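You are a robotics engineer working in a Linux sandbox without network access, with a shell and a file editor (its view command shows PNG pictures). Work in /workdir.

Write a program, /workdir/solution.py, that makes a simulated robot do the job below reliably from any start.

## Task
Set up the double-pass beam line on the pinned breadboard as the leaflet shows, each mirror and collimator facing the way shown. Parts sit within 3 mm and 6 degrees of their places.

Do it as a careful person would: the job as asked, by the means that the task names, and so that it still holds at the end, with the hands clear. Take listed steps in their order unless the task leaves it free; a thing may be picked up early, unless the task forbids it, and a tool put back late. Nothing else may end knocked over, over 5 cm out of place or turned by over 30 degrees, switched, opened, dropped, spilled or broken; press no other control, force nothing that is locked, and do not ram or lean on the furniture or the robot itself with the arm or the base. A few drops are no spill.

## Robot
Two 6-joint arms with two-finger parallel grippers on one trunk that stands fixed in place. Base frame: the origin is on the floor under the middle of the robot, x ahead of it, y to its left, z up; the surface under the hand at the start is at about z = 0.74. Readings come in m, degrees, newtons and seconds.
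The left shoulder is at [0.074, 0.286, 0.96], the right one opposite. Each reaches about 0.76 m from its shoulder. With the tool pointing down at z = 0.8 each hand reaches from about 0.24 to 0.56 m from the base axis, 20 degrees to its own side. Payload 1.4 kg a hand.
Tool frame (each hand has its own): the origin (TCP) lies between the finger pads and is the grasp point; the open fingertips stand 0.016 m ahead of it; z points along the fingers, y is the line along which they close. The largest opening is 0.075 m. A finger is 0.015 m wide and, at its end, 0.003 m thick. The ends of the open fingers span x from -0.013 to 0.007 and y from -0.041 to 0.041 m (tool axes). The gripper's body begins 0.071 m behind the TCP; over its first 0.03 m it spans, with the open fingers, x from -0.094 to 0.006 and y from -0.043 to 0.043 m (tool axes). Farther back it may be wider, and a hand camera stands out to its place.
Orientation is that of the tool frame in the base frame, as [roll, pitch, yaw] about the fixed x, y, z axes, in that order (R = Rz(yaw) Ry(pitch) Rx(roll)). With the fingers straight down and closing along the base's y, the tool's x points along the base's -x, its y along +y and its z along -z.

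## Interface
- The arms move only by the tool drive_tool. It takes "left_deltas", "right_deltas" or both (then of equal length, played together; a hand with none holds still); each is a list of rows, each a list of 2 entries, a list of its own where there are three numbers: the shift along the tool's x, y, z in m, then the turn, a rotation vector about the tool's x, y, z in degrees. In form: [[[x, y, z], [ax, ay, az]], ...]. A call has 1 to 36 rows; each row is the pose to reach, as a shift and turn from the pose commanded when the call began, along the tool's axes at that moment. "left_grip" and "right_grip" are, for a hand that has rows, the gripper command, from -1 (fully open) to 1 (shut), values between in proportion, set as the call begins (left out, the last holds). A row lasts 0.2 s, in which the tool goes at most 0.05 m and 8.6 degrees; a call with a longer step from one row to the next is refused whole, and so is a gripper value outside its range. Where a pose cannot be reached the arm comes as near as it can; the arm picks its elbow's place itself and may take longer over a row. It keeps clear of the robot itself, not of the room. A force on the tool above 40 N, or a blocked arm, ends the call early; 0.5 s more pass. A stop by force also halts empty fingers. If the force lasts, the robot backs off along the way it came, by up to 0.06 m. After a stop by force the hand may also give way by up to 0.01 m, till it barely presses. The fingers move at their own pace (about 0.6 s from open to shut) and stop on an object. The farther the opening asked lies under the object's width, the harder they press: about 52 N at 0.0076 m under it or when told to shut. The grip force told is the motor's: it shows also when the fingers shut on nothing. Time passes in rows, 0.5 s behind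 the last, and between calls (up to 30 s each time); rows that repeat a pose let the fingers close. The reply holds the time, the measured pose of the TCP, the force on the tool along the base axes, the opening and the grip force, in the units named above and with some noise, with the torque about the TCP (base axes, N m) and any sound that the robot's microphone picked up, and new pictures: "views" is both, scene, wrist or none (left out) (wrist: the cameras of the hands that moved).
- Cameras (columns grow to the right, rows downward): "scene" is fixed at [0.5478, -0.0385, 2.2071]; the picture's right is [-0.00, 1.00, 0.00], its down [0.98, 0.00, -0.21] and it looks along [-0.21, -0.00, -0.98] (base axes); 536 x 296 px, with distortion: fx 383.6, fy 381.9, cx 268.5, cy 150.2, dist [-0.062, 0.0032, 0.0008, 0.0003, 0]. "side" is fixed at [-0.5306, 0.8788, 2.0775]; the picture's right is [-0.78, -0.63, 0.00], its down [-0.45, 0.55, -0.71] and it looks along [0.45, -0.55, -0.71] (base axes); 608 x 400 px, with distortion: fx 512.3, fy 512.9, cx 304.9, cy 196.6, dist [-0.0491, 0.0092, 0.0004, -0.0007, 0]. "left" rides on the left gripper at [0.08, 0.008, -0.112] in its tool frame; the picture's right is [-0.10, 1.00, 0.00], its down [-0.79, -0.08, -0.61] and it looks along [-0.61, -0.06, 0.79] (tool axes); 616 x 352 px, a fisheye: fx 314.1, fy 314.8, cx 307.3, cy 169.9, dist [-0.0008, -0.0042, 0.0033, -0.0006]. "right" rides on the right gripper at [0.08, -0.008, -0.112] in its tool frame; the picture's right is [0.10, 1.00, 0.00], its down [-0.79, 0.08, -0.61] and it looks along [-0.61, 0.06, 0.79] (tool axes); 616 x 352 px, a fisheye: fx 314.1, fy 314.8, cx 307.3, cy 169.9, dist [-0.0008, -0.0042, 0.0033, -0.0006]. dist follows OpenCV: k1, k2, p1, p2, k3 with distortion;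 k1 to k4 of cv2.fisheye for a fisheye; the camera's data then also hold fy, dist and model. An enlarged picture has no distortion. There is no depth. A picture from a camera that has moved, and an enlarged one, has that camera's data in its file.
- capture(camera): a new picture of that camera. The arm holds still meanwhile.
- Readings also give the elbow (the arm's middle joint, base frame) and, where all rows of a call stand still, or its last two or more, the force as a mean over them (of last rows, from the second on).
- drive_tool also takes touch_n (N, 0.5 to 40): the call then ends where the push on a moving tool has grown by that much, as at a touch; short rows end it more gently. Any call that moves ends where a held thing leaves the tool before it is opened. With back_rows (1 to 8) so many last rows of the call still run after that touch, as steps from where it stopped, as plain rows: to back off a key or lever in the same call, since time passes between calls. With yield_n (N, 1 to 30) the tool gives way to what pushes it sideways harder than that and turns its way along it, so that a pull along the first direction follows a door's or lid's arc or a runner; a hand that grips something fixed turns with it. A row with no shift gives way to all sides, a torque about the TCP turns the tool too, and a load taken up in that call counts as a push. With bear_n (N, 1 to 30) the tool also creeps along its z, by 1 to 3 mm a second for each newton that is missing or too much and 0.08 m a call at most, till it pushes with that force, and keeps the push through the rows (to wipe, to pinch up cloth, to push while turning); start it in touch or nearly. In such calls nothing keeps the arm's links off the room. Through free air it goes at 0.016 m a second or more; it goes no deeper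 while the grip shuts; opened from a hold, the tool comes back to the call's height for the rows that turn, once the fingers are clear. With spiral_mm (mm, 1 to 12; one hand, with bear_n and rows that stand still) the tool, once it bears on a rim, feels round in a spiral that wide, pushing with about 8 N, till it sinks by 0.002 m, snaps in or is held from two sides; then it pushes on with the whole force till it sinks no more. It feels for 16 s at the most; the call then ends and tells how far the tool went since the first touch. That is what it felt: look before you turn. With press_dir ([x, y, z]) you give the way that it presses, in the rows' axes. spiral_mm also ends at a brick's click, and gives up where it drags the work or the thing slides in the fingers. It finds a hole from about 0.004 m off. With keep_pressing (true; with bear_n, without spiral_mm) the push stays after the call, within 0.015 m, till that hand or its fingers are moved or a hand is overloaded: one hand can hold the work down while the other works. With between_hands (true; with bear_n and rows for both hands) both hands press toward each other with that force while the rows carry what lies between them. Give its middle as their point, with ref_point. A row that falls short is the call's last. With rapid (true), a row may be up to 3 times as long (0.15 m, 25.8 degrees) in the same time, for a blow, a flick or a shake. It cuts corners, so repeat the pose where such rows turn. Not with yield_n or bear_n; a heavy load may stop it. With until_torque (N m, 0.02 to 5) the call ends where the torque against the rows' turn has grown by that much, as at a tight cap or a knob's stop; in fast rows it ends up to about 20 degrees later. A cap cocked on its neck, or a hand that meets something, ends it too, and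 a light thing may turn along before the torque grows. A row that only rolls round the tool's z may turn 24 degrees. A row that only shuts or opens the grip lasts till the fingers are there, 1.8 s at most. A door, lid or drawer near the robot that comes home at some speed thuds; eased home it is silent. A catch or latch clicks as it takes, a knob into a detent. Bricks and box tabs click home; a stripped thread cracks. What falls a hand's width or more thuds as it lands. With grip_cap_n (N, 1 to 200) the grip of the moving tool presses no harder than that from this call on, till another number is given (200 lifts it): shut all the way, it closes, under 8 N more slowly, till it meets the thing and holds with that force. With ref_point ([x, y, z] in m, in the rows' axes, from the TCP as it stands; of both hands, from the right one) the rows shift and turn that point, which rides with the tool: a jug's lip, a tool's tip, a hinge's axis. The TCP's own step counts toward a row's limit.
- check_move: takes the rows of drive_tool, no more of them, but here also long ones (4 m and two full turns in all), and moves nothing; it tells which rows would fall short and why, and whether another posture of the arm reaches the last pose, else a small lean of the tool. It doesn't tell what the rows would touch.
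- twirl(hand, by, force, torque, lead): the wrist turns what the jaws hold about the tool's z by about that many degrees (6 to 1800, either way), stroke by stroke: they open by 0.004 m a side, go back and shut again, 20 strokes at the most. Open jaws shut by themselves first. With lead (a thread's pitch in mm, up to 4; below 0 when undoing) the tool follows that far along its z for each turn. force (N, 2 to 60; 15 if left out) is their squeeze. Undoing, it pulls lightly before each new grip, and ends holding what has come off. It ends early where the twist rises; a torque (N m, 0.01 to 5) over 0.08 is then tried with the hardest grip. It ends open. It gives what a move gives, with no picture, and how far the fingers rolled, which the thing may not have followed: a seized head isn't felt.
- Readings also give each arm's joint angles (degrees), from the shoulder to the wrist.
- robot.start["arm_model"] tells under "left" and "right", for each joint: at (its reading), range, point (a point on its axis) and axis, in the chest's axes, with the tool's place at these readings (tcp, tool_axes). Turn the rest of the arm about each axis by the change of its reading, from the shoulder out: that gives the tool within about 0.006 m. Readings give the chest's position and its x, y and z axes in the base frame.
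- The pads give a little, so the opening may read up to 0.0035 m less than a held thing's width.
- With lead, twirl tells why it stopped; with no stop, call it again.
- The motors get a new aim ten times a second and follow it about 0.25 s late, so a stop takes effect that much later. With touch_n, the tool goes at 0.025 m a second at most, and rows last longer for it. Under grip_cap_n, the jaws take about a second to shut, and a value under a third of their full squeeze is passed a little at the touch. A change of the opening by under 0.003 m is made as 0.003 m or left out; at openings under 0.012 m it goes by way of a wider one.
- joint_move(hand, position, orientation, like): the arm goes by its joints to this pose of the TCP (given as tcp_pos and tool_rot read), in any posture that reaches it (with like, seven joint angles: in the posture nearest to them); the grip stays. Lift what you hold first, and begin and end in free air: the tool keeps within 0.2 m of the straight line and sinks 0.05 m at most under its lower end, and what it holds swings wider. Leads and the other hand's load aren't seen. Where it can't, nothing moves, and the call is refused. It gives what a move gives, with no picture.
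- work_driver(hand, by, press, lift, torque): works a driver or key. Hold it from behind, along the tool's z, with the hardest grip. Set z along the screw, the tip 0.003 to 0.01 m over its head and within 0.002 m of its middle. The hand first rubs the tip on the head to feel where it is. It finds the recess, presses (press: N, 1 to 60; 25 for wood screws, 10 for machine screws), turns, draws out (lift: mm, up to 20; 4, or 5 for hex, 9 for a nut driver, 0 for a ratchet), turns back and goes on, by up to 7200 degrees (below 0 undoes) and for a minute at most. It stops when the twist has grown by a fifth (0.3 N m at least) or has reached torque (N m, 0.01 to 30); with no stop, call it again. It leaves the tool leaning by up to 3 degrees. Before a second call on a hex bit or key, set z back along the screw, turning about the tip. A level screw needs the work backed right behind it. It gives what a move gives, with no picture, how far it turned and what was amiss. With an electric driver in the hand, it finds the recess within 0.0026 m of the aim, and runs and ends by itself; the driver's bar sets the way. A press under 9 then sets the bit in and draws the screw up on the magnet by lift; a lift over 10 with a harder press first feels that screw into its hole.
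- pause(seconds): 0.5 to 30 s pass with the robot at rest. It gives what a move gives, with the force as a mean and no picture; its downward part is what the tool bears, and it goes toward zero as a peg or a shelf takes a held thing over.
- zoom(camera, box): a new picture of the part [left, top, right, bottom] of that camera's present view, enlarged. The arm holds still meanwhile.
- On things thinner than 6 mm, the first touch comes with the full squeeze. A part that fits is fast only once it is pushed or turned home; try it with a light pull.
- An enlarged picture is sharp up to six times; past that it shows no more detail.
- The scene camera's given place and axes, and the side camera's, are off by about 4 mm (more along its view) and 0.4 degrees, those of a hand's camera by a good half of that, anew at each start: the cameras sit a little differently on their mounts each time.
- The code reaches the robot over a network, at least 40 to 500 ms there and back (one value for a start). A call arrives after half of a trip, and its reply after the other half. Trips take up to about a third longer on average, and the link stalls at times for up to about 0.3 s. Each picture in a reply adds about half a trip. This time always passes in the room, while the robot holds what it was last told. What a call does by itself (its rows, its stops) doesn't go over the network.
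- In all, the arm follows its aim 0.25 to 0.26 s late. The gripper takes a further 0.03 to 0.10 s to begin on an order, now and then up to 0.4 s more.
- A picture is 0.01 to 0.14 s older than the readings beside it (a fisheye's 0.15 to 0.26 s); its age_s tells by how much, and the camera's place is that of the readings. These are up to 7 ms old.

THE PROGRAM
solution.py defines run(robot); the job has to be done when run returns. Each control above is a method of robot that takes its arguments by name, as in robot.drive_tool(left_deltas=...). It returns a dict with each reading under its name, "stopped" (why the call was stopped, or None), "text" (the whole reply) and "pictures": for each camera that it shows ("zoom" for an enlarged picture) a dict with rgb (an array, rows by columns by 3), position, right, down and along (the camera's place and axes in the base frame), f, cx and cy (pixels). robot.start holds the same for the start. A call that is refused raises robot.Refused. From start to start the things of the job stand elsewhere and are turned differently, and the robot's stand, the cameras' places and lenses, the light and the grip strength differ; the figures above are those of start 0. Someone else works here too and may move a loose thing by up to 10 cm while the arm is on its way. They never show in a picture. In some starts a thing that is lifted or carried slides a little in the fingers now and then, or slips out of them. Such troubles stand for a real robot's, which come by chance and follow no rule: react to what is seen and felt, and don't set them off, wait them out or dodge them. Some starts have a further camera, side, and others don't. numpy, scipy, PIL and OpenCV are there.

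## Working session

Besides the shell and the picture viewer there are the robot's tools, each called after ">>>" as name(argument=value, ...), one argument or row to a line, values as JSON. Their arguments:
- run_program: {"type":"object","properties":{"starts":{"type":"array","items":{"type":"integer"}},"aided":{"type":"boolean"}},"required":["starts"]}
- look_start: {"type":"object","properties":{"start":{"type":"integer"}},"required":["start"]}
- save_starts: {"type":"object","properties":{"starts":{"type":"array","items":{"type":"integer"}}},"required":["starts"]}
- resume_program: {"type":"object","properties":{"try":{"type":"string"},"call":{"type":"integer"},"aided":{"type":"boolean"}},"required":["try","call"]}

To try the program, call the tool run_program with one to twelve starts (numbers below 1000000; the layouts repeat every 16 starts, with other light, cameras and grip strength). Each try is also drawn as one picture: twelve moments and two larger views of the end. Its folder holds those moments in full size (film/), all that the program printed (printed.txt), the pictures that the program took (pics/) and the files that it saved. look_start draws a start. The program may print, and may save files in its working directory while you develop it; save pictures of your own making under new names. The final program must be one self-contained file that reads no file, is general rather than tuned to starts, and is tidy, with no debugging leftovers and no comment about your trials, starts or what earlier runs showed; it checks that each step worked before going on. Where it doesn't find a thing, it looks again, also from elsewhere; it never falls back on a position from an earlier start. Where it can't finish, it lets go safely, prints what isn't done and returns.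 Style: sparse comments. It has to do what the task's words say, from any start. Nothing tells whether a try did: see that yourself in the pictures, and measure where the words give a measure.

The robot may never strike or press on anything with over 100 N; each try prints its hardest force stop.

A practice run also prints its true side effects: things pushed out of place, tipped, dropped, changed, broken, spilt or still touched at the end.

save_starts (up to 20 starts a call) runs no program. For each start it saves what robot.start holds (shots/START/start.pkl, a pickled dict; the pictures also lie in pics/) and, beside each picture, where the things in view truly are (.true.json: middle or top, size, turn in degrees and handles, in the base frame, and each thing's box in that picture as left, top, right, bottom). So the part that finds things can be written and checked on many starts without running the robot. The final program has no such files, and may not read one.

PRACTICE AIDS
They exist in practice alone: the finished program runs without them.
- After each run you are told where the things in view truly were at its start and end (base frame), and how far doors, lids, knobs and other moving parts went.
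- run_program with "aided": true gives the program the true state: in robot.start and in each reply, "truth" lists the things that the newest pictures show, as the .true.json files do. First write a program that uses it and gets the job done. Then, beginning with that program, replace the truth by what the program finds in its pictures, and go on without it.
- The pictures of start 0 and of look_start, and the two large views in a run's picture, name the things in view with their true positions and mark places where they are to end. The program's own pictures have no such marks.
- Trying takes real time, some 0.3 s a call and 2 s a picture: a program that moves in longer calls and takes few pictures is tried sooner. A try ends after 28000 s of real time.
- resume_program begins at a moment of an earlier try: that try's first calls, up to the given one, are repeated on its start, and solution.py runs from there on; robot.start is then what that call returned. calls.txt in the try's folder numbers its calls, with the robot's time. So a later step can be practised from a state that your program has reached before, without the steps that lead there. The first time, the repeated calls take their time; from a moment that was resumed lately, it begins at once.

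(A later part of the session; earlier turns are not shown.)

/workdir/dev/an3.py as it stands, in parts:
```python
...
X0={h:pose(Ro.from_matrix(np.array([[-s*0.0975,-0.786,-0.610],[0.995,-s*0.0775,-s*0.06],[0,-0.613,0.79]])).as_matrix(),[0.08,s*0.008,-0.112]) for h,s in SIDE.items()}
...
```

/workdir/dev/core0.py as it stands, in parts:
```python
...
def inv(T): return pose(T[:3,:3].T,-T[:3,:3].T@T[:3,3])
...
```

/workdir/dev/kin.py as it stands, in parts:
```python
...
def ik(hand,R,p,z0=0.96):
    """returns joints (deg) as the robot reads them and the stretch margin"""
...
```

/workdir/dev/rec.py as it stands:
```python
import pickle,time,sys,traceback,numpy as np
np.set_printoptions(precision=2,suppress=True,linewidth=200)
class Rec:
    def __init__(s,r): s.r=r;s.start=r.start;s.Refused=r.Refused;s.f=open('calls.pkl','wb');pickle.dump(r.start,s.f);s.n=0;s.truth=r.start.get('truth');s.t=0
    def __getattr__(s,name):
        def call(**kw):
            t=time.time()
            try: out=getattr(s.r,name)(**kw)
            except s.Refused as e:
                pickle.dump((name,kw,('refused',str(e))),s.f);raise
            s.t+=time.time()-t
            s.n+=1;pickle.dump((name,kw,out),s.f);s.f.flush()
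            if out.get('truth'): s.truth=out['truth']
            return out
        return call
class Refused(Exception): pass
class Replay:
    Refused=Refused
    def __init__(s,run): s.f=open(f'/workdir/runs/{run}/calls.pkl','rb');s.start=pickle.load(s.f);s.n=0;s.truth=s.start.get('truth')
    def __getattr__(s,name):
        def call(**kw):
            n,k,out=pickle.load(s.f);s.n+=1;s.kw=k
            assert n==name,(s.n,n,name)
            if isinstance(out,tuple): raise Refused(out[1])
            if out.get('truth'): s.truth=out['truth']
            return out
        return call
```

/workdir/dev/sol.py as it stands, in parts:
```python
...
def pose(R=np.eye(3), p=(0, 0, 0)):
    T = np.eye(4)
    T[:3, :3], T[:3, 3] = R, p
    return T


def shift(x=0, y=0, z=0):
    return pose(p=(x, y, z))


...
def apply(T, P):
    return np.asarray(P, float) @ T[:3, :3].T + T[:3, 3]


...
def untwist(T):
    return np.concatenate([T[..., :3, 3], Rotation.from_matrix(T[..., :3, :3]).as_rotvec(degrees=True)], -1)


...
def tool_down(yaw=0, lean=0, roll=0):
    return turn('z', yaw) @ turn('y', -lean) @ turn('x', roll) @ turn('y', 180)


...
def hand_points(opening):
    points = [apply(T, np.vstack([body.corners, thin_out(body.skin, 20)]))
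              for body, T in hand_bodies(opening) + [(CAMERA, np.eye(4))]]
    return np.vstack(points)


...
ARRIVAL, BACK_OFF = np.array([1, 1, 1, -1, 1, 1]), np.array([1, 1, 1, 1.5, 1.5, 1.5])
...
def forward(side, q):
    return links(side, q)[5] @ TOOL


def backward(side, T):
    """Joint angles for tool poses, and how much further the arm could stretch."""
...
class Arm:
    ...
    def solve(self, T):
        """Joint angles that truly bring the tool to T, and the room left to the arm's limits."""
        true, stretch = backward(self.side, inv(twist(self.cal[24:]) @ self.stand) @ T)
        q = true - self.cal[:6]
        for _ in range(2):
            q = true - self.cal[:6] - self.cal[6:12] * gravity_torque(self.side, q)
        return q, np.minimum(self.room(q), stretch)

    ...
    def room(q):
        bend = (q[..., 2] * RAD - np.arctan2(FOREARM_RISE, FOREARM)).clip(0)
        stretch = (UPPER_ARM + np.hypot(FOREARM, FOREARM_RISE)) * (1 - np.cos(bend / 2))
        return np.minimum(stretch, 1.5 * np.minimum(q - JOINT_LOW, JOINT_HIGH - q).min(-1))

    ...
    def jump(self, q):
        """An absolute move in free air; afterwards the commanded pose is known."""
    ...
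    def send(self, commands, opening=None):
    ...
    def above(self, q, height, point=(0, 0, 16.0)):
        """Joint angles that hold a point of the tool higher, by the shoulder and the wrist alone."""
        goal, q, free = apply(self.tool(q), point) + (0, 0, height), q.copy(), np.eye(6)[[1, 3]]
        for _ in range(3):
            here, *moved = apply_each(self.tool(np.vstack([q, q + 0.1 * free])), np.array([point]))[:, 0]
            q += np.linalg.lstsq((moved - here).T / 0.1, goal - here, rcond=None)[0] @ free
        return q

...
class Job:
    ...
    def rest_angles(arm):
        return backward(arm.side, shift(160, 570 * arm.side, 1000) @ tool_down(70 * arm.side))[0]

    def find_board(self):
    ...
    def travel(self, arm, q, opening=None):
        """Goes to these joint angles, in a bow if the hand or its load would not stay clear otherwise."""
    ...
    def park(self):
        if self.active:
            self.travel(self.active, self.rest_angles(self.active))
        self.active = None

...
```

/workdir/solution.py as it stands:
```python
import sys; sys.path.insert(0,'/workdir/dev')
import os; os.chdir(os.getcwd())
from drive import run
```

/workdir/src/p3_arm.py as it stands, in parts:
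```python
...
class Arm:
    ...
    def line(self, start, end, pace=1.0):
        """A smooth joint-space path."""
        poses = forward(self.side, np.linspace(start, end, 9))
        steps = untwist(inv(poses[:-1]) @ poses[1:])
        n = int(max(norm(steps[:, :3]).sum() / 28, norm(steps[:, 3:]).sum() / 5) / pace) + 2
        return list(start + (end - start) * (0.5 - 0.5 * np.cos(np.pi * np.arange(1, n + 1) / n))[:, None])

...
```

```bash
cd /workdir/runs; ls 005_start0 007_start0 007_start1 008_start7 009_start0 010_start0 | tr '\n' ' ' | cut -c1-900; echo; for d in 007_start0 008_start7 009_start0; do echo "== $d"; cat $d/solution.py 2>/dev/null | head -60 | cut -c1-220; done
```

```text
005_start0: calls.txt film film.png log.pkl pics printed.txt solution.py  007_start0: b.pkl calls.txt film film.png log.pkl pics printed.txt solution.py  007_start1: calls.txt film film.png pics printed.txt solution.py  008_start7: calls.txt film film.png log.pkl pics printed.txt solution.py  009_start0: b.pkl calls.txt film film.png log.pkl pics printed.txt solution.py  010_start0: cal.pkl calls.pkl calls.txt film film.png log.txt pics printed.txt solution.py views.pkl 

== 007_start0
import sys; sys.path.insert(0,'/workdir/dev')
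from hx import *
def run(robot):
    x=H(robot);rng=np.random.default_rng(1)
    T={t['name']:t for t in robot.start['truth']}
    b=np.array(T['framed lens']['centre'])+[-0.039,0.276,-0.02]
    park={'left':[0.3,0.45,0.95],'right':[0.3,-0.45,0.95]}
    for h in SIDE: x.jm(h,tool(0),park[h])
    h='right'
    p=b+[0.02,-0.08,0.09];R=tool(0,15)
    x.jm(h,R,p+[0,0,0.05]);x.go(h,R,p,hold=1)
    q0,_=ik(h,R,p)
    sc=np.array([.15,.15,.15,.25,.25,.25])
    for k in list(range(0,14))+list(range(14,-14,-1))+list(range(-14,1,2)):
        x.go(h,*fk(h,q0+sc*k))
        x.zoom(h,[188,0,428,240],'step')
    for k in range(3):
        x.last=robot.pause(seconds=1.0);x.zoom(h,[188,0,428,240],'step')
    for h in ['right','left']:
        n=0
        while n<30:
            yaw=rng.uniform(-90,90);lean=rng.uniform(-10,35)
            R=tool(yaw,lean,rng.uniform(-10,10))
            tgt=b+[rng.uniform(-.03,.03),rng.uniform(-.12,.12),0]
            d=R@[-0.35,0,0.937];c=tgt-d*rng.uniform(0.17,0.32);p=c-R@CAMP[h]
            if p[2]<0.84 or c[2]<0.88 or p[0]>b[0]+0.08 or not ok(h,R,p): continue
            try: x.jm(h,R,p+[0,0,0.03])
            except robot.Refused as e: print(e);continue
            x.go(h,R,p,hold=1);n+=1
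            x.zoom(h,[168,0,448,280],'cal')
        x.jm(h,tool(0),park[h])
    pickle.dump(b,open('b.pkl','wb'))
    x.save()
== 008_start7
import sys; sys.path.insert(0,'/workdir/dev')
from hx import *
def run(robot):
    x=H(robot)
    park={'left':[0.3,0.45,0.95],'right':[0.3,-0.45,0.95]}
    for h in SIDE: x.jm(h,tool(0),park[h])
    P=np.array([0.36,-0.08,0.87])
    x.jm('right',tool(0),P)
    R=tool(-90,52.4);p=np.array([0.36,0.16,0.89]);print(ik('left',R,p))
    x.jm('left',R,p);x.go('left',R,p,hold=2)
    for yaw,g in [(0,-1),(90,-1),(90,1),(-60,1),(45,0)]:
        Rr=tool(yaw);Pp=P+Rr@[0.044,0,0]*(yaw!=0)
        x.go('right',Rr,Pp,hold=3,grip=g)
        x.zoom_at('left',Pp+[0,0,0.06],160,'grip');x.zoom_at('left',Pp+[0,0,0.02],60,'tip')
    x.jm('left',tool(0),park['left'])
    x.jm('right',tool(0,10),[0.42,-0.1,0.86])
    for g in [1,0.6,0.2,-0.2,-1]:
        x.go('right',*x.cmd['right'],hold=3,grip=g)
        x.zoom('right',[188,70,428,310],'fingers',width=x.last['right_width'])
    x.save()
== 009_start0
import sys; sys.path.insert(0,'/workdir/dev')
from hx import *
def run(robot):
    x=H(robot);rng=np.random.default_rng(1)
    T={t['name']:t for t in robot.start['truth']}
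    b=np.array(T['framed lens']['centre'])+[-0.036,0.266,-0.02]
    park={'left':[0.3,0.45,0.95],'right':[0.3,-0.45,0.95]}
    for h in SIDE: x.jm(h,tool(0),park[h])
    h='right'
    def rows(qs):
        R0,p0=x.cmd[h];out=[]
        for q in qs:
            R,p=fk(h,q);out.append([(R0.T@(p-p0)).tolist(),Ro.from_matrix(R0.T@R).as_rotvec(degrees=True).tolist()])
        x.last=robot.drive_tool(right_deltas=out);x.cmd[h]=(R,p)
    p=b+[0.02,-0.08,0.085];R=tool(0,20)
    x.jm(h,R,p+[0,0,0.05]);x.go(h,R,p,hold=1)
    q0,_=ik(h,R,p);d=np.array([1,1,-1,-1,1,1.]);lag=np.array([.8,1.8,1,1.5,1.3,.9])
    for mode,(back,n,hold) in enumerate([(1,1,0),(1,2,0),(1,4,0),(2,2,0),(2,4,0),(2,2,2)]):
        for k in range(8):
            q=q0+rng.uniform(-.4,.4,6)
            a=q-d*(lag+back*np.array([1,1,1,1.5,1.5,1.5]));s=a+2*d*lag;e=q+d*lag
            rows([a,a,a,s]+[s+(e-s)*(i+1)/n for i in range(n)]+[e]*hold)
            x.zoom(h,[188,0,428,240],'rep',mode=mode,q=q,e=e)
            if k==7:
                rows([q]);x.zoom(h,[188,0,428,240],'park',mode=mode,q=q,e=q)
    # small wrist steps from the parked state
    for mode in range(2):
      for k in range(12):
        q=q0.copy();a=q-d*(lag+2);s=a+2*d*lag;e=q+d*lag
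        rows([a,a,a,s,(s+e)/2,e,e,e,q]);x.zoom(h,[188,0,428,240],'pre',mode=mode,q=q,e=q)
        e=q+np.array([0,0,0,1,1,1])*(1 if k%2 else -1)*(lag-.2+k*.12)
        rows([e,q] if mode else [e,e,e,e,q]);x.zoom(h,[188,0,428,240],'post',mode=mode,q=q,e=e)
    pickle.dump(b,open('b.pkl','wb'))
    x.save()
```

```bash
cd /workdir/runs/015_start12; grep -E 'CARRY|lower err|PRESS|!!' log.txt | sed 's/  */ /g' | cut -c1-110 | sed -n 45,135p; tail -22 log.txt | cut -c1-150 | head -14
```

```text
[263 649s] lower err [-0.01 0.18 0.09 0.23 -0.07 0.14] mm [-1.23 -1.68 -1.79]
[266 655s] lower err [ 0.06 0.2 -0.29 0.18 -0.08 0.03] mm [-0.54 0.6 -0.42]
[272 676s] lower err [ 0.1 0.21 0.07 0.04 0.17 -0.02] mm [-1.13 0.01 -1.77]
[275 688s] lower err [-0.02 -0.07 0.07 -0.28 -0.15 0.07] mm [0.8 0.44 0.16]
[278 699s] lower err [ 0.08 0.06 -0.11 0.16 -0.03 -0.07] mm [-0.26 0.62 -0.01]
[281 710s] lower err [ 0.13 0.16 0.15 -0.13 -0.01 0.22] mm [-1.07 0.85 -1.74]
[284 722s] lower err [-0.12 -0.23 0.19 -0.07 0. -0.02] mm [-0.08 -0.94 0.86]
[287 734s] lower err [ 0. -0.07 0. -0.02 -0.07 -0. ] mm [0.2 0.27 0.47]
[290 747s] lower err [ 0.08 0.05 0.02 -0.03 0.08 0.09] mm [-0.24 0.37 -0.42]
[293 759s] lower err [-0.14 0.07 -0.09 0.12 -0.04 -0.34] mm [ 0.25 -0.96 -0.13]
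[296 772s] lower err [ 0.08 0.01 0.1 0.03 -0.03 0.07] mm [-0.93 0.55 -0.51]
[298 780s] !! seat: the end mirror did not go home
[298 780s] !! put: the end mirror did not go home
[303 803s] lower err [ 0.01 -0.21 0.35 0.46 0.17 0.02] mm [-3.55 -1.69 -0.19]
== CARRY end mirr>8 r c0.6 tilt10/10 w28 room47/25
[309 822s] lower err [-0.02 0.33 -0.27 -0.4 -0.06 -0.19] mm [ 2.57 1.26 -0.52]
[312 830s] lower err [-0.02 0.4 -0.25 0.39 0.11 -0.09] mm [-0.66 -0.74 -0.81]
[319 859s] lower err [-0.02 -0.2 0.1 -0.29 -0.02 0.13] mm [1.26 0.04 1.1 ]
[322 873s] lower err [-0.01 0.14 -0.09 -0.3 -0.02 0.1 ] mm [ 1.49 0.14 -0.61]
[325 886s] lower err [-0.2 -0.26 0.28 0.07 -0.15 0.03] mm [-1.02 -1.25 0.82]
[328 899s] lower err [ 0.31 -0.22 -0.07 -0.25 0.17 0.12] mm [1.79 2.14 1.87]
[331 913s] lower err [-0.18 0.23 -0.14 0.24 -0.04 -0.26] mm [-0.76 -1.32 -1.11]
[334 925s] lower err [-0.12 -0.09 -0.08 0.26 -0.11 0.07] mm [-0.23 -0.61 1.01]
[337 938s] lower err [ 0.13 -0.25 0.12 -0.17 0.13 0.24] mm [0.73 0.72 1.34]
[340 949s] PRESS False
[342 959s] lower err [ 0. 0.09 0.16 -0.13 0.05 -0.17] mm [-0.75 -0.2 -1.3 ]
[345 972s] lower err [ 0.12 0.34 -0.16 0.35 0.03 -0.02] mm [-1.6 0.61 -1.88]
[347 980s] !! seat: the end mirror did not go home
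[347 980s] !! put: the end mirror did not go home
[351 998s] lower err [-0.03 -0.24 0.28 0.61 -0.02 -0. ] mm [-3.66 -1.48 0.21]
== CARRY input co>0 l c0.7 tilt20/20 w30 room32/67
== CARRY splitter>3 l c0.8 tilt20/20 w24 room76/36
[359 1019s] lower err [-0.11 0.66 -0.1 0.27 0.05 -0.01] mm [-2.39 1. -3.76]
[362 1025s] lower err [-0.01 0.03 0.02 0.08 0.01 -0.05] mm [-0.56 0.17 -0.3 ]
[368 1041s] lower err [ 0.05 -0.34 0.93 -0.09 0.03 0.09] mm [-2.79 1.7 -1.45]
[371 1051s] lower err [ 0. 0.07 -0.38 0.15 0.08 -0.03] mm [ 1.02 -0.53 1.21]
[374 1061s] lower err [ 0.01 0.12 -0.13 -0.03 -0.07 0.1 ] mm [ 0.14 -0.58 -0.44]
[377 1070s] lower err [ 0.03 -0.02 0.35 0.05 -0. -0.06] mm [-1.67 1. -1.55]
[380 1080s] lower err [ 0.1 -0.18 -0.7 0.15 0.04 -0.03] mm [ 1.76 -2.43 4.81]
[383 1089s] lower err [-0.12 -0.2 1.04 -0.34 -0.19 -0.05] mm [-2.03 2.37 -3.1 ]
[386 1097s] lower err [-0.04 -0.26 0.54 -0.32 0. 0.01] mm [-0.25 0.68 -0.16]
[389 1106s] lower err [-0.02 0.56 -0.17 0.42 0.05 -0.02] mm [-1.61 1.8 -4.33]
[392 1114s] lower err [-0.07 -0.36 0.38 -0.31 -0.05 -0.05] mm [0.52 0.18 1.52]
[394 1120s] !! seat: the splitter did not go home
[394 1120s] !! put: the splitter did not go home
[398 1133s] lower err [ 0.1 -0.18 -0.01 0.98 0.05 0.25] mm [-2.56 2.63 0.58]
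== CARRY splitter>3 r c0.8 tilt15/15 w24 room78/40
[406 1151s] lower err [-0.05 0.21 -0.51 -0.41 -0. 0.03] mm [2.89 3.75 0.81]
[409 1157s] lower err [-0.07 0.12 0. 0.09 -0.14 -0.14] mm [-0.35 -0.62 -0.73]
[415 1175s] lower err [ 0.01 -0.1 -0.56 -0.03 0.07 0. ] mm [2.74 1.75 3.46]
[418 1184s] lower err [-0. 0.22 0.28 -0.13 0.01 0.09] mm [-1.16 -0.77 -3.08]
[421 1194s] lower err [-0.05 -0.35 -0.36 -0.05 0.06 -0.1 ] mm [2.78 1.05 4.68]
[424 1203s] lower err [-0.08 0.19 0.61 -0.1 0.01 0.03] mm [-2.23 -2.41 -4.39]
[427 1213s] lower err [ 0.14 -0.4 0.54 -0.25 -0.01 -0.04] mm [-1.16 0.76 1. ]
[430 1222s] lower err [-0.06 0.22 -0. 0.15 0.04 -0.07] mm [-0.66 -1.25 -1.91]
[433 1230s] lower err [-0.08 -0.07 0.54 -0.05 -0.03 0.03] mm [-1.58 -1.73 -1.83]
[436 1238s] lower err [-0.04 0.28 -1.15 0.5 0.03 0.12] mm [2.53 1.14 2.7 ]
[439 1248s] lower err [ 0.04 0.19 -0.24 0.04 0.05 -0.03] mm [ 0.33 0.44 -0.55]
[441 1253s] !! seat: the splitter did not go home
[441 1253s] !! put: the splitter did not go home
[445 1265s] lower err [-0.04 -1. -0.44 0.62 -0.16 0.08] mm [1.71 3.01 7.19]
== CARRY holder>6 r c1.1 tilt35/35 w14 room21/82
[450 1274s] lower err [-0.03 -0.55 0.68 -1.42 0.02 -0.02] mm [2.73 2.8 4.16]
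[453 1279s] lower err [ 0.15 -0.01 -0.45 -0.03 0.08 0.02] mm [0.34 2.6 2.86]
[456 1284s] lower err [-0. -0.21 0.03 -0.45 -0.07 0.01] mm [1.26 1.83 2.76]
[459 1290s] lower err [-0.01 -0.6 0.38 -0.65 0.15 0.01] mm [2.08 1.67 5. ]
[461 1292s] !! pick: the fingers did not get round the holder
== CARRY splitter>3 r c1.2 tilt30/30 w24 room57/79
[465 1302s] lower err [ 0.22 0.94 -0.71 -0.39 0.04 0.27] mm [ 1.28 3.75 -2.08]
[468 1308s] lower err [ 0.03 0.45 -0.3 0.04 0.06 -0.08] mm [ 0.52 0.53 -1.42]
[474 1325s] lower err [-0.09 -0.24 0.48 0.99 -0.16 -0.17] mm [-4.76 -4.07 -1.61]
[477 1335s] lower err [-0.01 -0.2 -0.47 0.16 0.04 0.12] mm [2.16 1.44 3.94]
[480 1343s] lower err [-0.07 -0.36 -0. -0.4 -0.03 0.03] mm [2.35 1.1 3.53]
[483 1351s] lower err [-0.05 0.34 0.04 -0.12 0.01 -0.08] mm [-0.21 -0.86 -2.92]
[486 1361s] lower err [-0.04 0.02 0.22 -0.08 -0.14 -0.05] mm [-0.78 -0.6 -1.2 ]
[489 1371s] lower err [ 0.03 -0. -0.09 0.71 0.07 -0.01] mm [-1.92 -1.36 -0.33]
[492 1379s] lower err [ 0.02 0.27 -0.03 0.04 0. 0.14] mm [-0.64 -0.18 -2.2 ]
[495 1388s] PRESS True
== CARRY end mirr>8 r c1.5 tilt25/25 w28 room25/14
[502 1401s] lower err [ 0.35 -11.59 -0.31 7.4 0.23 0.18] mm [ 3.51 2.8 37.7 ]
[505 1405s] lower err [ 0.97 -13.48 0.13 8.8 1.51 0.89] mm [ 0.34 0.6 41.56]
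[508 1410s] lower err [ 1.03 -14.15 0.82 8.49 2.77 1.17] mm [ 0.02 -3.19 41.75]
[511 1415s] lower err [ 1.67 -14.97 0.87 9.04 4.37 1.8 ] mm [ 0.32 -4.72 44.47]
[513 1418s] !! pick: the fingers did not get round the end mirror
== CARRY end mirr>8 r c1.6 tilt10/10 w10 room46/72
[516 1424s] !! locate: the end mirror is not where it was seen
[516 1424s] !! pick: the end mirror is not where it was seen
  File "/workdir/dev/sol.py", line 1564, in recover
    arm.rise(self.bench.hover(arm.tool(), arm.load.points if arm.load else NOTHING))
    ~~~~~~~~^^^^^^^^^^^^^^^^^^^^^^^^^^^^^^^^^^^^^^^^^^^^^^^^^^^^^^^^^^^^^^^^^^^^^^^^
  File "/workdir/dev/sol.py", line 676, in rise
    self.follow(self.line(self.q, self.above(self.q, height), 0.4))
    ~~~~~~~~~~~^^^^^^^^^^^^^^^^^^^^^^^^^^^^^^^^^^^^^^^^^^^^^^^^^^^^
  File "/workdir/dev/sol.py", line 645, in follow
    self.send(commands + [commands[-1]] * 3 + [last + slack], opening)
    ~~~~~~~~~^^^^^^^^^^^^^^^^^^^^^^^^^^^^^^^^^^^^^^^^^^^^^^^^^^^^^^^^^
  File "/workdir/dev/sol.py", line 627, in send
    reply = self.robot.drive_tool(**{self.name + '_deltas': deltas}, **grip)
  File "/workdir/dev/rec.py", line 8, in call
    try: out=getattr(s.r,name)(**kw)
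             ~~~~~~~~~~~~~~~~~^^^^^^
```

```bash
cd /workdir/dev; sed -n 1,60p hx.py | cut -c1-200; cat an5.py | cut -c1-200; python3 - <<'E'
from rec import *
f=open('/workdir/runs/015_start12/calls.pkl','rb');pickle.load(f);C=[]
try:
    while 1:
        n,k,o=pickle.load(f)
        if isinstance(o,dict): o.pop('pictures',None)
        C.append((n,k,o))
except EOFError: pass
pickle.dump(C,open('c15.pkl','wb'))
for i in (499,501): print(C[i][0],C[i][2]['text'][:900])
E
```

```text
import numpy as np, cv2, pickle, time
from scipy.spatial.transform import Rotation as Ro
from kin import *
np.set_printoptions(precision=4,suppress=True,linewidth=170)
CAMP={'left':np.array([0.08,0.008,-0.112]),'right':np.array([0.08,-0.008,-0.112])}
def fish_px(c,P):
    v=np.array([c['right'],c['down'],c['along']])@(np.asarray(P)-c['position'])
    r=np.hypot(v[0],v[1]);th=np.arctan2(r,v[2])
    return np.array([c['cx']+c['f']*th*v[0]/r,c['cy']+c['f']*th*v[1]/r])
class H:
    def __init__(s,robot):
        s.r=robot;s.last=robot.start;s.cmd={};s.log=[];s.n=0
        for h in SIDE: s.cmd[h]=s.read(h)
    def read(s,h):
        return Ro.from_euler('xyz',s.last[h+'_tool_rot'],degrees=True).as_matrix(),np.array(s.last[h+'_tcp_pos'])
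    def jm(s,h,R,p):
        s.last=s.r.joint_move(hand=h,position=[float(v) for v in p],orientation=Ro.from_matrix(R).as_euler('xyz',degrees=True).tolist())
        s.cmd[h]=(R,np.array(p,float));return s.last
    def go(s,h,R,p,step=0.04,ang=7,hold=0,grip=None,**kw):
        R0,p0=s.cmd[h];p=np.array(p,float)
        rv=Ro.from_matrix(R0.T@R).as_rotvec(degrees=True);d=R0.T@(p-p0)
        n=int(max(1,np.ceil(np.linalg.norm(d)/step),np.ceil(np.linalg.norm(rv)/ang)))
        rows=[[(d*k/n).tolist(),(rv*k/n).tolist()] for k in list(range(1,n+1))+[n]*hold]
        a={h+'_deltas':rows}
        if grip is not None:a[h+'_grip']=grip
        s.last=s.r.drive_tool(**a,**kw);s.cmd[h]=(R,p)
        return s.last
    def err(s,h):
        R,p=s.read(h);Rc,pc=s.cmd[h]
        return np.r_[(p-pc)*1000,Ro.from_matrix(R@Rc.T).as_rotvec(degrees=True)].round(2)
    def cam(s,h):
        R,p=s.read(h);sg=-SIDE[h]
        A=np.array([[0.10*sg,1,0],[-0.79,0.08*sg,-0.61],[-0.61,0.06*sg,0.79]])@R.T
        return dict(position=p+R@CAMP[h],right=A[0],down=A[1],along=A[2],f=314.1,cx=307.3,cy=169.9)
    def zoom(s,h,box,tag,**info):
        t=time.time()
        r=s.r.zoom(camera=h,box=[int(round(b)) for b in box]);p=r['pictures']['zoom']
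        s.log.append(dict(tag=tag,cam=h,box=box,pic=p,truth=r.get('truth'),read={k:v for k,v in s.last.items() if k not in('pictures','truth')},cmd=dict(s.cmd),**info))
        s.n+=1
        return p
    def zoom_at(s,h,P,half,tag,**info):
        u=fish_px(s.cam(h),P);u=np.clip(u,[half,min(half,175)],[616-half,352-min(half,175)])
        return s.zoom(h,[u[0]-half,u[1]-min(half,175),u[0]+half,u[1]+min(half,175)],tag,**info)
    def save(s,name='log.pkl'):
        pickle.dump(s.log,open(name,'wb'))
def ok(h,R,p,m=0.02,a=4):
    q,mg=ik(h,R,np.asarray(p,float));return mg>m and np.all(q>LO+a) and np.all(q<HI-a)
def wrap(a): return (a+180)%360-180
from an3 import *
h='right'
for run in ['009_start0','009_start10']:
    b,O=pickle.load(open(f'cal_{run}.pkl','rb'));L=pickle.load(open(f'../runs/{run}/log.pkl','rb'))
    q=lambda T:ik(h,T[:3,:3],T[:3,3])[0]
    for o,e in zip(O,L): o.update(mode=e['mode'],q=e['q'],e=e['e'],qt=q(pose(p=b)@inv(o['T'])@inv(X0[h])),qr=q(o['cam']@inv(X0[h])))
    base=np.median([o['qt']-o['q'] for o in O if o['tag']=='rep'],0);print(run,base)
    for m in range(6):
        o=[o for o in O if o['tag']=='rep' and o['mode']==m];E=np.array([e['qt']-e['q']-base for e in o])
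        P=np.array([fk(h,e['qt']-base)[1]-fk(h,e['q'])[1] for e in o])*1000
        pk=[e for e in O if e['tag']=='park' and e['mode']==m][0]
        print(m,'mean',E.mean(0).round(2),'sd',E.std(0).round(2),'mm',P.std(0).round(2),'park',(pk['qt']-o[-1]['qt']).round(2))
    print('read lag',np.mean([o['e']-o['qr'] for o in O if o['tag']=='rep'],0))
    pre=[o for o in O if o['tag']=='pre'];post=[o for o in O if o['tag']=='post']
    print('pre',np.mean([o['qt']-o['q']-base for o in pre],0),np.std([o['qt']-o['q'] for o in pre],0),np.std([fk(h,o['qt']-base)[1] for o in pre],0)*1000)
    for a,c in zip(pre,post): print(c['mode'],(c['e']-a['qt']+base)[3:].round(2),(c['qt']-a['qt']).round(2))
    # stiffness
    A=[];B=[]
    for o in O:
        r=o['read'];P,Ax,T=chain(h,o['qr']);J=np.vstack([np.cross(Ax,T[:3,3]-P).T,Ax.T])
        B.append(J.T@np.r_[r[h+'_contact_force'],r[h+'_wrist_torque']]);A.append(np.radians(o['e' if o['tag']=='rep' else 'q']-o['qr']))
    A=np.array(A);B=np.array(B);print('kp',[np.polyfit(A[:,j],B[:,j],1).round(2) for j in range(6)])
drive_tool clock: 1485.7
left_tcp_pos: [0.1614, 0.5724, 1.0042]
left_tool_rot: [-179.9, 0.8, -110.3]
left_contact_force: [-0.1, 0.1, -0.1]
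left_wrist_torque: [0.0, 0.02, -0.01]
left_width: 0.0361
left_grasp_force: 0.1
left_joint angles: [-69.7, 13.2, 0.0, 84.2, 81.8, 89.9, 0.1]
left_elbow: [0.0878, 0.3751, 1.2171]
right_tcp_pos: [0.2694, -0.2126, 0.859]
right_tool_rot: [175.6, 29.9, 175.1]
right_contact_force: [-1.9, -0.3, 0.9]
right_wrist_torque: [-0.02, -0.06, -0.04]
right_width: 0.0442
right_grasp_force: 0.0
right_joint angles: [25.6, -21.8, 0.0, 152.8, 20.6, 100.7, 26.6]
right_elbow: [-0.0098, -0.3341, 1.205]
right joints allow a turn about the tool's z of: [90.0, -120.0]
chest position: [0.0002, -0.0001, 0.96]
chest axes: [[1.0, 0.0, 0.0], [0.0, 1.0, 0.0], [0.0, 0.0, 1.0]]
drive_tool clock: 1490.8
left_tcp_pos: [0.1614, 0.5724, 1.0041]
left_tool_rot: [-179.9, 0.8, -110.3]
left_contact_force: [1.1, 0.0, -0.6]
left_wrist_torque: [0.02, 0.03, 0.0]
left_width: 0.0361
left_grasp_force: 0.1
left_joint angles: [-69.7, 13.2, 0.0, 84.2, 81.8, 89.9, 0.1]
left_elbow: [0.0878, 0.3751, 1.2171]
right_tcp_pos: [0.2958, -0.1981, 0.8205]
right_tool_rot: [174.5, 31.7, 174.8]
right_contact_force: [-0.5, -1.4, 4.6]
right_wrist_torque: [0.01, 0.17, 0.08]
right_width: 0.0442
right_grasp_force: 0.0
right_joint angles: [26.1, -7.5, 0.0, 154.7, 2.4, 100.9, 26.7]
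right_elbow: [0.0469, -0.3061, 1.2219]
right hand out of reach, approached as far as the arm can: row 15 (row 15: the arm would meet the robot's body; short by 0.009 m and 1.0 degrees)
right joints allow a turn about the tool's z of: [90.0, -160.0]
chest position: [0.0002, -0.0001, 0.96]
chest axes: [[1.0, 0.0, 0.0], [0.0, 1.0, 0.0],
```

```bash
cd /workdir/dev; python3 an5.py 2>&1 | cut -c1-200 | grep -vE '^[01] \[' | tail -24; python3 - <<'E'
import pickle,numpy as np,cv2
from hx import *
ims=[]
for run in ('007_start0','007_start10'):
    L=[e for e in pickle.load(open(f'../runs/{run}/log.pkl','rb')) if e['tag']=='step']
    Q=np.array([ik('right',Ro.from_euler('xyz',e['read']['right_tool_rot'],degrees=True).as_matrix(),np.array(e['read']['right_tcp_pos']))[0] for e in L]);C=np.array([ik('right',*e['cmd']['right'])[0] for e in L])
    im=np.full((330,1800,3),255,np.uint8)
    for j in range(6):
        P=np.c_[150+300*j+(C[:,j]-C[0,j])*38,165-(Q[:,j]-C[0,j])*38].astype(int);cv2.polylines(im,[P],False,(0,0,0));[cv2.circle(im,tuple(p),2,(0,0,255),-1) for p in P]
        cv2.line(im,(300*j,315),(300*j+300,15),(200,200,200))
    ims.append(im)
cv2.imwrite('../v.png',np.vstack(ims))
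E
```

```text
009_start0 [ 1.302 -2.043  4.424 -2.732  1.748  0.726]
0 mean [-0.08 -0.13  0.1   0.27 -0.11 -0.16] sd [0.12 0.23 0.23 0.2  0.12 0.19] mm [0.66 1.   0.84] park [ 0.22  0.26 -0.15 -1.02  0.76  0.55]
1 mean [-0.01  0.   -0.02  0.06  0.07 -0.  ] sd [0.09 0.1  0.11 0.18 0.13 0.08] mm [0.81 0.5  0.6 ] park [ 0.06  0.11 -0.31 -0.3   0.34  0.25]
2 mean [ 0.01 -0.01 -0.07 -0.06  0.23  0.18] sd [0.07 0.07 0.09 0.13 0.05 0.06] mm [0.29 0.41 0.31] park [ 0.11  0.02 -0.03 -0.23  0.31  0.25]
3 mean [-0.01 -0.16  0.34  0.28 -0.42 -0.34] sd [0.1  0.2  0.33 0.22 0.12 0.1 ] mm [0.65 0.76 0.42] park [ 0.26  0.2  -0.25 -1.19  0.79  0.6 ]
4 mean [-0.05 -0.2   0.24 -0.12 -0.06  0.01] sd [0.08 0.13 0.25 0.22 0.12 0.05] mm [0.43 0.44 0.2 ] park [ 0.1   0.08 -0.28 -0.29  0.37  0.39]
5 mean [ 0.2   0.04 -0.15 -0.29  0.49  0.41] sd [0.06 0.04 0.09 0.14 0.09 0.08] mm [0.56 0.45 0.39] park [ 0.02  0.01 -0.02 -0.06  0.04  0.03]
read lag [ 0.467  1.422 -1.211 -1.389  1.346  0.759]
pre [ 0.132 -0.096  0.085 -0.401  0.283  0.372] [0.064 0.086 0.151 0.136 0.098 0.135] [0.361 0.428 0.49 ]
kp [array([-50.35,  -0.08]), array([24.27,  0.48]), array([-164.93,   -0.47]), array([-74.65,   0.44]), array([ 4.91, -0.02]), array([-16.7 ,  -0.05])]
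009_start10 [ 0.012 -1.895  5.232 -5.033 -2.086 -2.152]
0 mean [ 0.08 -0.03  0.23 -0.02 -0.15 -0.04] sd [0.09 0.15 0.16 0.12 0.12 0.13] mm [0.21 0.59 0.52] park [ 0.04  0.01 -0.07 -0.13  0.3   0.22]
1 mean [-0.03  0.    0.    0.06  0.02  0.03] sd [0.04 0.08 0.21 0.22 0.06 0.06] mm [0.44 0.35 0.4 ] park [ 0.01  0.01 -0.18 -0.01  0.07  0.11]
2 mean [-0.11  0.01 -0.04  0.01  0.06 -0.01] sd [0.07 0.09 0.13 0.15 0.1  0.06] mm [0.32 0.37 0.32] park [ 0.01  0.01 -0.03 -0.13  0.01  0.05]
3 mean [ 0.06  0.12 -0.2   0.18 -0.1   0.02] sd [0.06 0.1  0.19 0.13 0.15 0.14] mm [0.61 0.59 0.53] park [ 0.01 -0.   -0.05 -0.26  0.29  0.34]
4 mean [-0.07 -0.08  0.07 -0.08 -0.02 -0.01] sd [0.09 0.1  0.17 0.22 0.15 0.05] mm [0.49 0.38 0.31] park [ 0.01  0.05 -0.03 -0.17  0.12  0.14]
5 mean [ 0.06  0.08 -0.12 -0.24  0.11  0.12] sd [0.07 0.13 0.17 0.19 0.05 0.16] mm [0.83 0.47 0.5 ] park [ 0.01  0.   -0.01 -0.02  0.01  0.04]
read lag [ 0.495  1.335 -1.083 -1.554  1.174  0.966]
pre [ 0.082  0.136 -0.257  0.026  0.078  0.103] [0.057 0.106 0.164 0.198 0.069 0.103] [0.539 0.454 0.533]
kp [array([-65.44,  -0.06]), array([27.58,  0.47]), array([-157.56,    0.26]), array([-95.55,  -0.19]), array([ 7.97, -0.02]), array([-26.43,   0.02])]
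```

View /workdir/v.png

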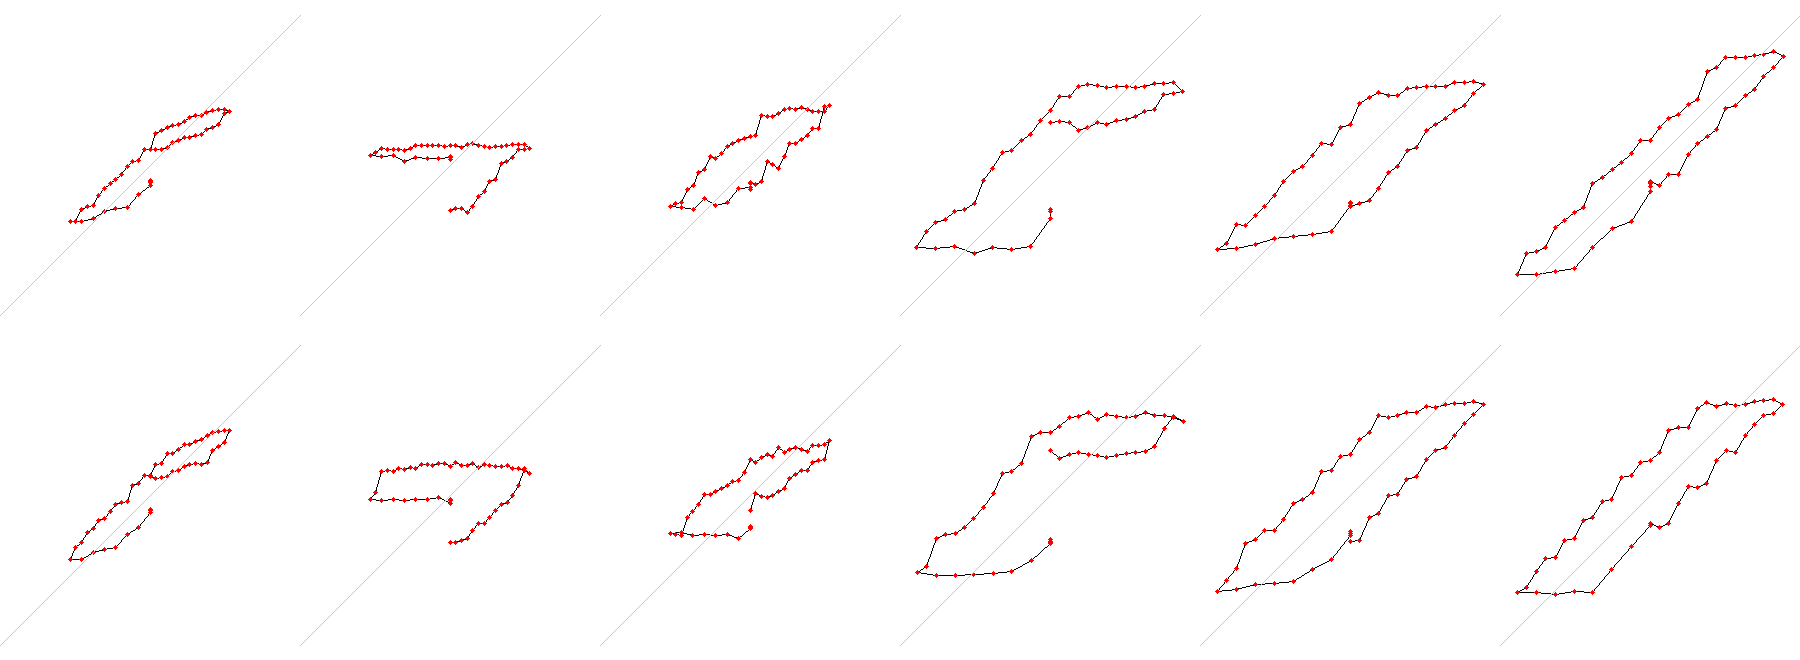

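```bash
cd /workdir/dev; cat > an6.py <<'E'
from an3 import *
import cv2
h='right';ims=[]
for run in ['007_start0','007_start10']:
    b,O=pickle.load(open(f'cal_{run}.pkl','rb'));L=pickle.load(open(f'../runs/{run}/log.pkl','rb'))
    q=lambda T:ik(h,T[:3,:3],T[:3,3])[0]
    Z=[(q(pose(p=b)@inv(o['T'])@inv(X0[h])),q(o['cam']@inv(X0[h])),ik(h,*e['cmd'][h])[0]) for o,e in zip(O,L) if e['tag']=='step']
    T,R,C=np.array(Z).transpose(1,0,2);T=T-(T-R).mean(0)
    im=np.full((420,1800,3),255,np.uint8)
    for j in range(6):
        for Y,c,k in((R[:,j]-C[0,j],(0,0,255),55),(T[:,j]-C[0,j],(255,0,0),55)):
            P=np.c_[150+300*j+(C[:,j]-C[0,j])*40,210-Y*k].astype(int);cv2.polylines(im,[P],False,c);[cv2.circle(im,tuple(p),2,c,-1) for p in P]
    ims.append(im)
    im=np.full((200,1800,3),255,np.uint8)
    for j in range(6):
        P=np.c_[150+300*j+(C-R)[:,j]*60,100-(T-R)[:,j]*200].astype(int);cv2.polylines(im,[P],False,(180,180,180));[cv2.circle(im,tuple(p),2,(0,0,0),-1) for p in P]
    ims.append(im)
cv2.imwrite('../v.png',np.vstack(ims))
E
python3 an6.py | tail -3
```

```text
(no output)
```

View /workdir/v.png

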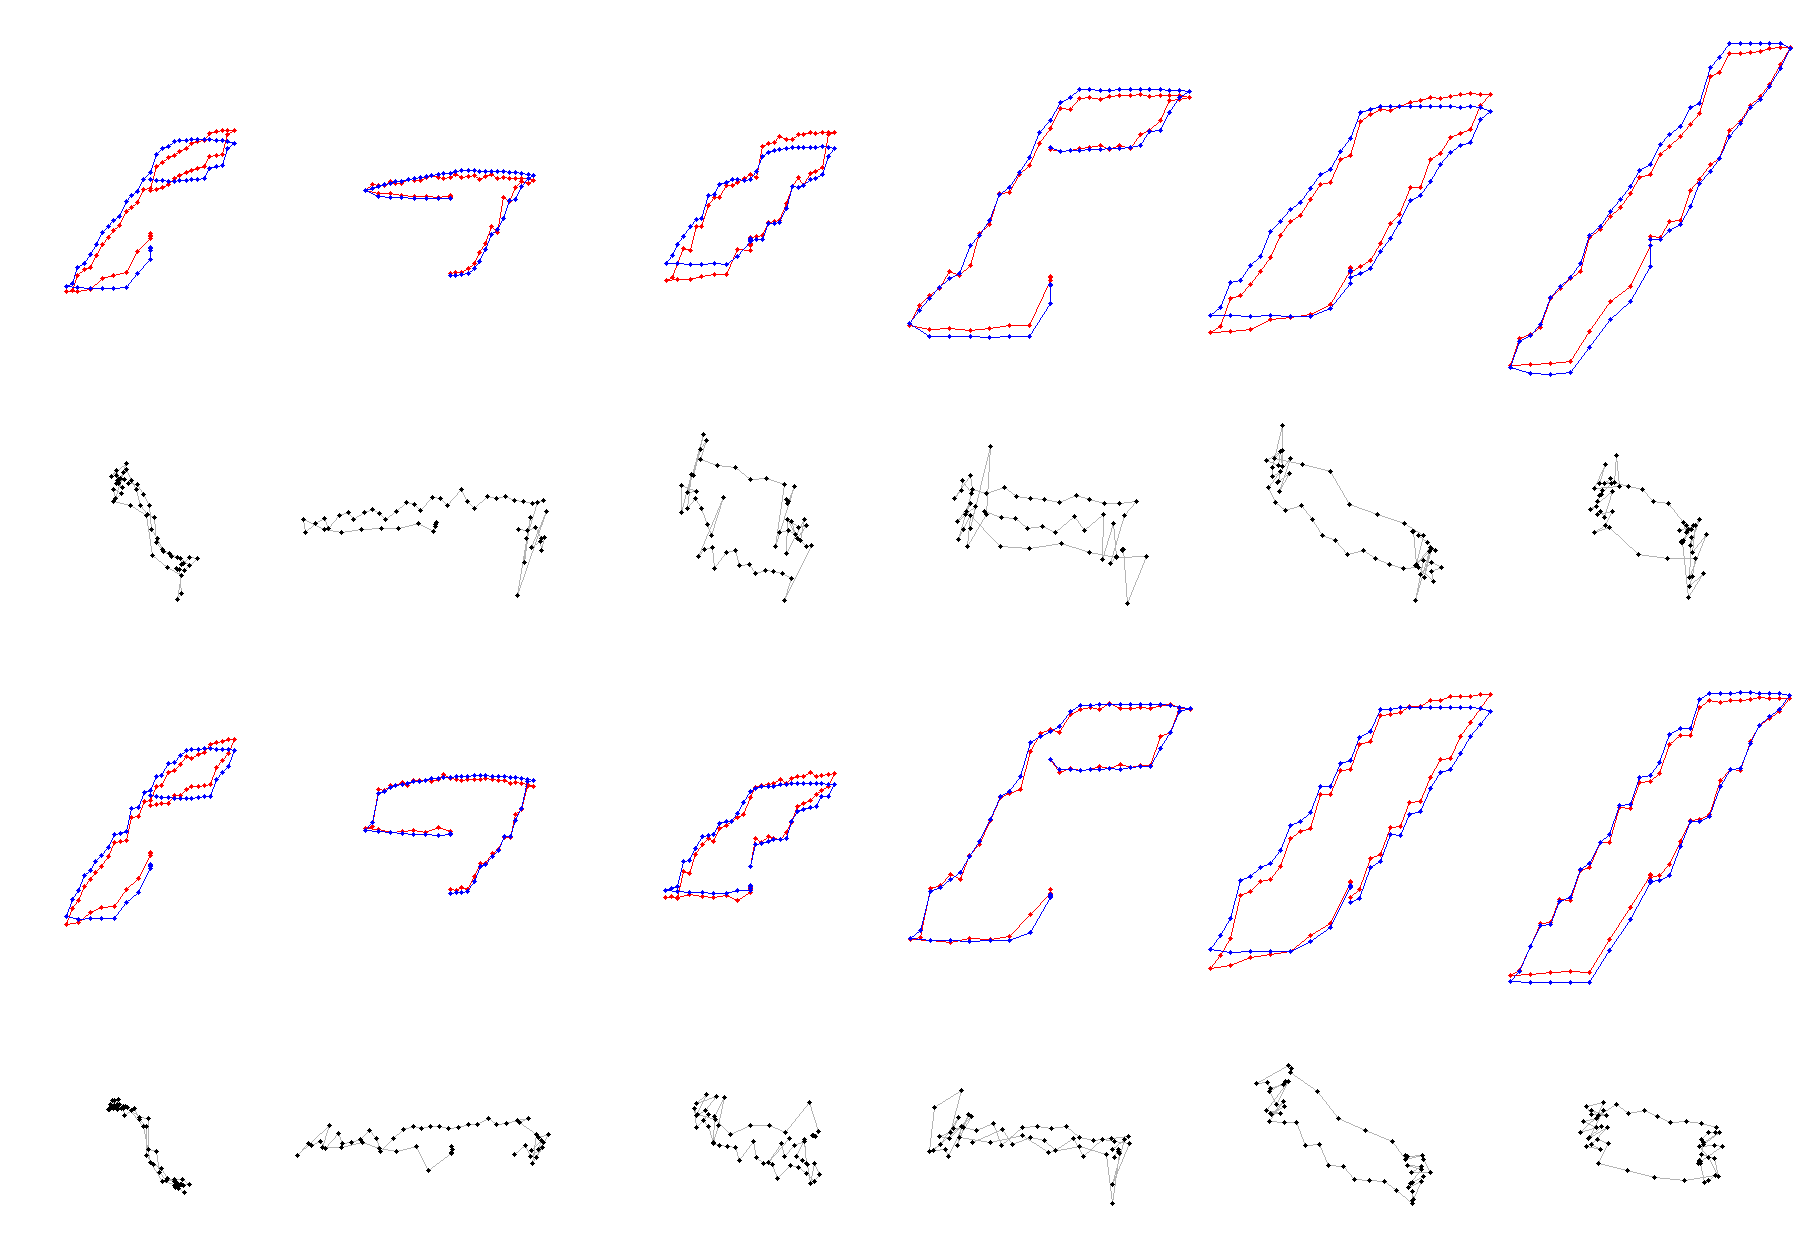

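```bash
cd /workdir; cat > solution.py <<'E'
import sys; sys.path.insert(0,'/workdir/dev')
from rec import *
import sol
from sol import *
def run(robot):
    j=Job(robot);rng=np.random.default_rng(0);j.find_board();out=[];chk=[]
    def note(a,**k): out.append(dict(k,cmd=a.command.copy(),rep={n:v for n,v in last[0].items() if n.startswith(a.name)},side=a.side))
    last=[None]
    for a in j.arms:
        f=a.take
        a.take=(lambda f: lambda r:(last.__setitem__(0,r),f(r)))(f)
    for a,y,lean,yaw in((j.arms[0],-100,10,0),(j.arms[1],60,30,0),(j.arms[0],-40,10,70)):
        q0=a.solve(shift(0 if lean<20 else 30,y,110)@tool_down(yaw,lean))[0];j.travel(a,a.above(q0,40),0)
        L=np.where(ARRIVAL>0,a.lead[0],a.lead[1]);S=a.lead.mean(0);m=np.array([1,0,1,0,1,1.]);up=np.where(ARRIVAL<0,a.lead[0],a.lead[1])
        for v,(n,hold,prof) in enumerate([(5,2,'cos'),(2,3,4),(1,3,8),(10,2,2),(3,3,14)]):
            for k in range(7):
                q=q0+rng.uniform(-.3,.3,6);top=a.above(q,40);back=top-ARRIVAL*BACK_OFF*m
                a.send([back+up]*3+[back+L*m+up*(1-m)]+[back+(top-back)*(i+1)/n+L*m+S*(1-m) for i in range(n)]+[top+L*m+S*(1-m)]*hold)
                note(a,kind='top',v=v,q=top,pose=y)
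                lead=(S+.6*(L-S))*m+L*(1-m)
                if prof=='cos': path=a.line(top,q,.35)
                else: path=[top+(q-top)*s for s in (np.r_[.25,.5,.75,.8,.85,.9,.95,1] if prof==2 else np.linspace(0,1,round(40/prof)+1)[1:])]
                a.send([top+lead]+[p+lead for p in path]+[q+lead]*3)
                note(a,kind='low',v=v,q=q,pose=y)
                a.send([q+S+.6*(L-S)]*2)
                note(a,kind='park',v=v,q=q,pose=y)
                a.send([p+up*(1-m)+lead*m for p in a.line(q,top)])
    j.park()
    for a in j.arms:
        a.jump(backward(a.side,shift(380,200*a.side,900)@tool_down(0,10))[0]);n=0
        while n<150:
            T=shift(rng.uniform(170,340),a.side*rng.uniform(-150,420),rng.uniform(765,900))@tool_down(rng.uniform(-120,120),rng.uniform(-25,45));q,_=backward(a.side,T)
            if a.room(q)<3 or apply(T,hand_points(40))[:,0].min()>215: continue
            d=untwist(inv(forward(a.side,a.command))@T);n+=1
            r=robot.check_move(**{a.name+'_deltas':[[(d[:3]/1000).tolist(),d[3:].tolist()]]});chk.append((a.side,q,{k:v for k,v in r.items() if k!='pictures'}))
        a.jump(j.rest_angles(a))
    pickle.dump((out,chk),open('exp.pkl','wb'))
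E

```

```text
(no output)
```

>>> run_program(
  starts=[12],
)

```text
start 12: the program ran to its end; ended at 1049 s after 734 calls; force stops 0; side effects: none; picture: runs/016_start12/film.png
truly, at the start (base frame, m): input collimator middle [0.598, 0.168, 0.763], turned -19.0 degrees; isolator middle [0.295, 0.003, 0.762], turned 146.0 degrees; splitter block middle [0.447, 0.282, 0.762], turned -89.0 degrees; modulator middle [0.289, -0.209, 0.766], turned 11.0 degrees; iris mount middle [0.227, 0.143, 0.767], turned 154.0 degrees; end mirror middle [0.324, 0.104, 0.763], turned -94.0 degrees; folding mirror middle [0.245, -0.282, 0.763], turned 105.0 degrees; shutter block middle [0.353, 0.325, 0.763], turned 78.0 degrees; output collimator middle [0.561, -0.315, 0.763], turned 119.0 degrees; slotted holder middle [0.388, 0.187, 0.757], turned -175.0 degrees; slotted holder middle [0.274, 0.262, 0.757], turned -55.0 degrees; slotted holder middle [0.458, 0.2, 0.757], turned -26.0 degrees; slotted holder middle [0.326, -0.297, 0.757], turned -11.0 degrees; half-wave plate middle [0.489, -0.374, 0.77], turned -90.0 degrees; framed lens middle [0.489, -0.326, 0.77], turned -90.0 degrees; quarter-wave plate middle [0.417, -0.326, 0.77], turned -90.0 degrees
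truly, at the end (base frame, m): input collimator middle [0.598, 0.168, 0.763], turned -19.0 degrees; isolator middle [0.295, 0.003, 0.762], turned 146.0 degrees; splitter block middle [0.447, 0.282, 0.762], turned -89.0 degrees; modulator middle [0.289, -0.209, 0.766], turned 11.0 degrees; iris mount middle [0.227, 0.143, 0.767], turned 154.0 degrees; end mirror middle [0.324, 0.104, 0.763], turned -94.0 degrees; folding mirror middle [0.245, -0.282, 0.763], turned 105.0 degrees; shutter block middle [0.353, 0.325, 0.763], turned 78.0 degrees; output collimator middle [0.561, -0.315, 0.763], turned 119.0 degrees; slotted holder middle [0.388, 0.187, 0.757], turned -175.0 degrees; slotted holder middle [0.274, 0.262, 0.757], turned -55.0 degrees; slotted holder middle [0.458, 0.2, 0.757], turned -26.0 degrees; slotted holder middle [0.326, -0.297, 0.757], turned -11.0 degrees; half-wave plate middle [0.489, -0.374, 0.77], turned -90.0 degrees; framed lens middle [0.489, -0.326, 0.77], turned -90.0 degrees; quarter-wave plate middle [0.417, -0.326, 0.77], turned -90.0 degrees
```

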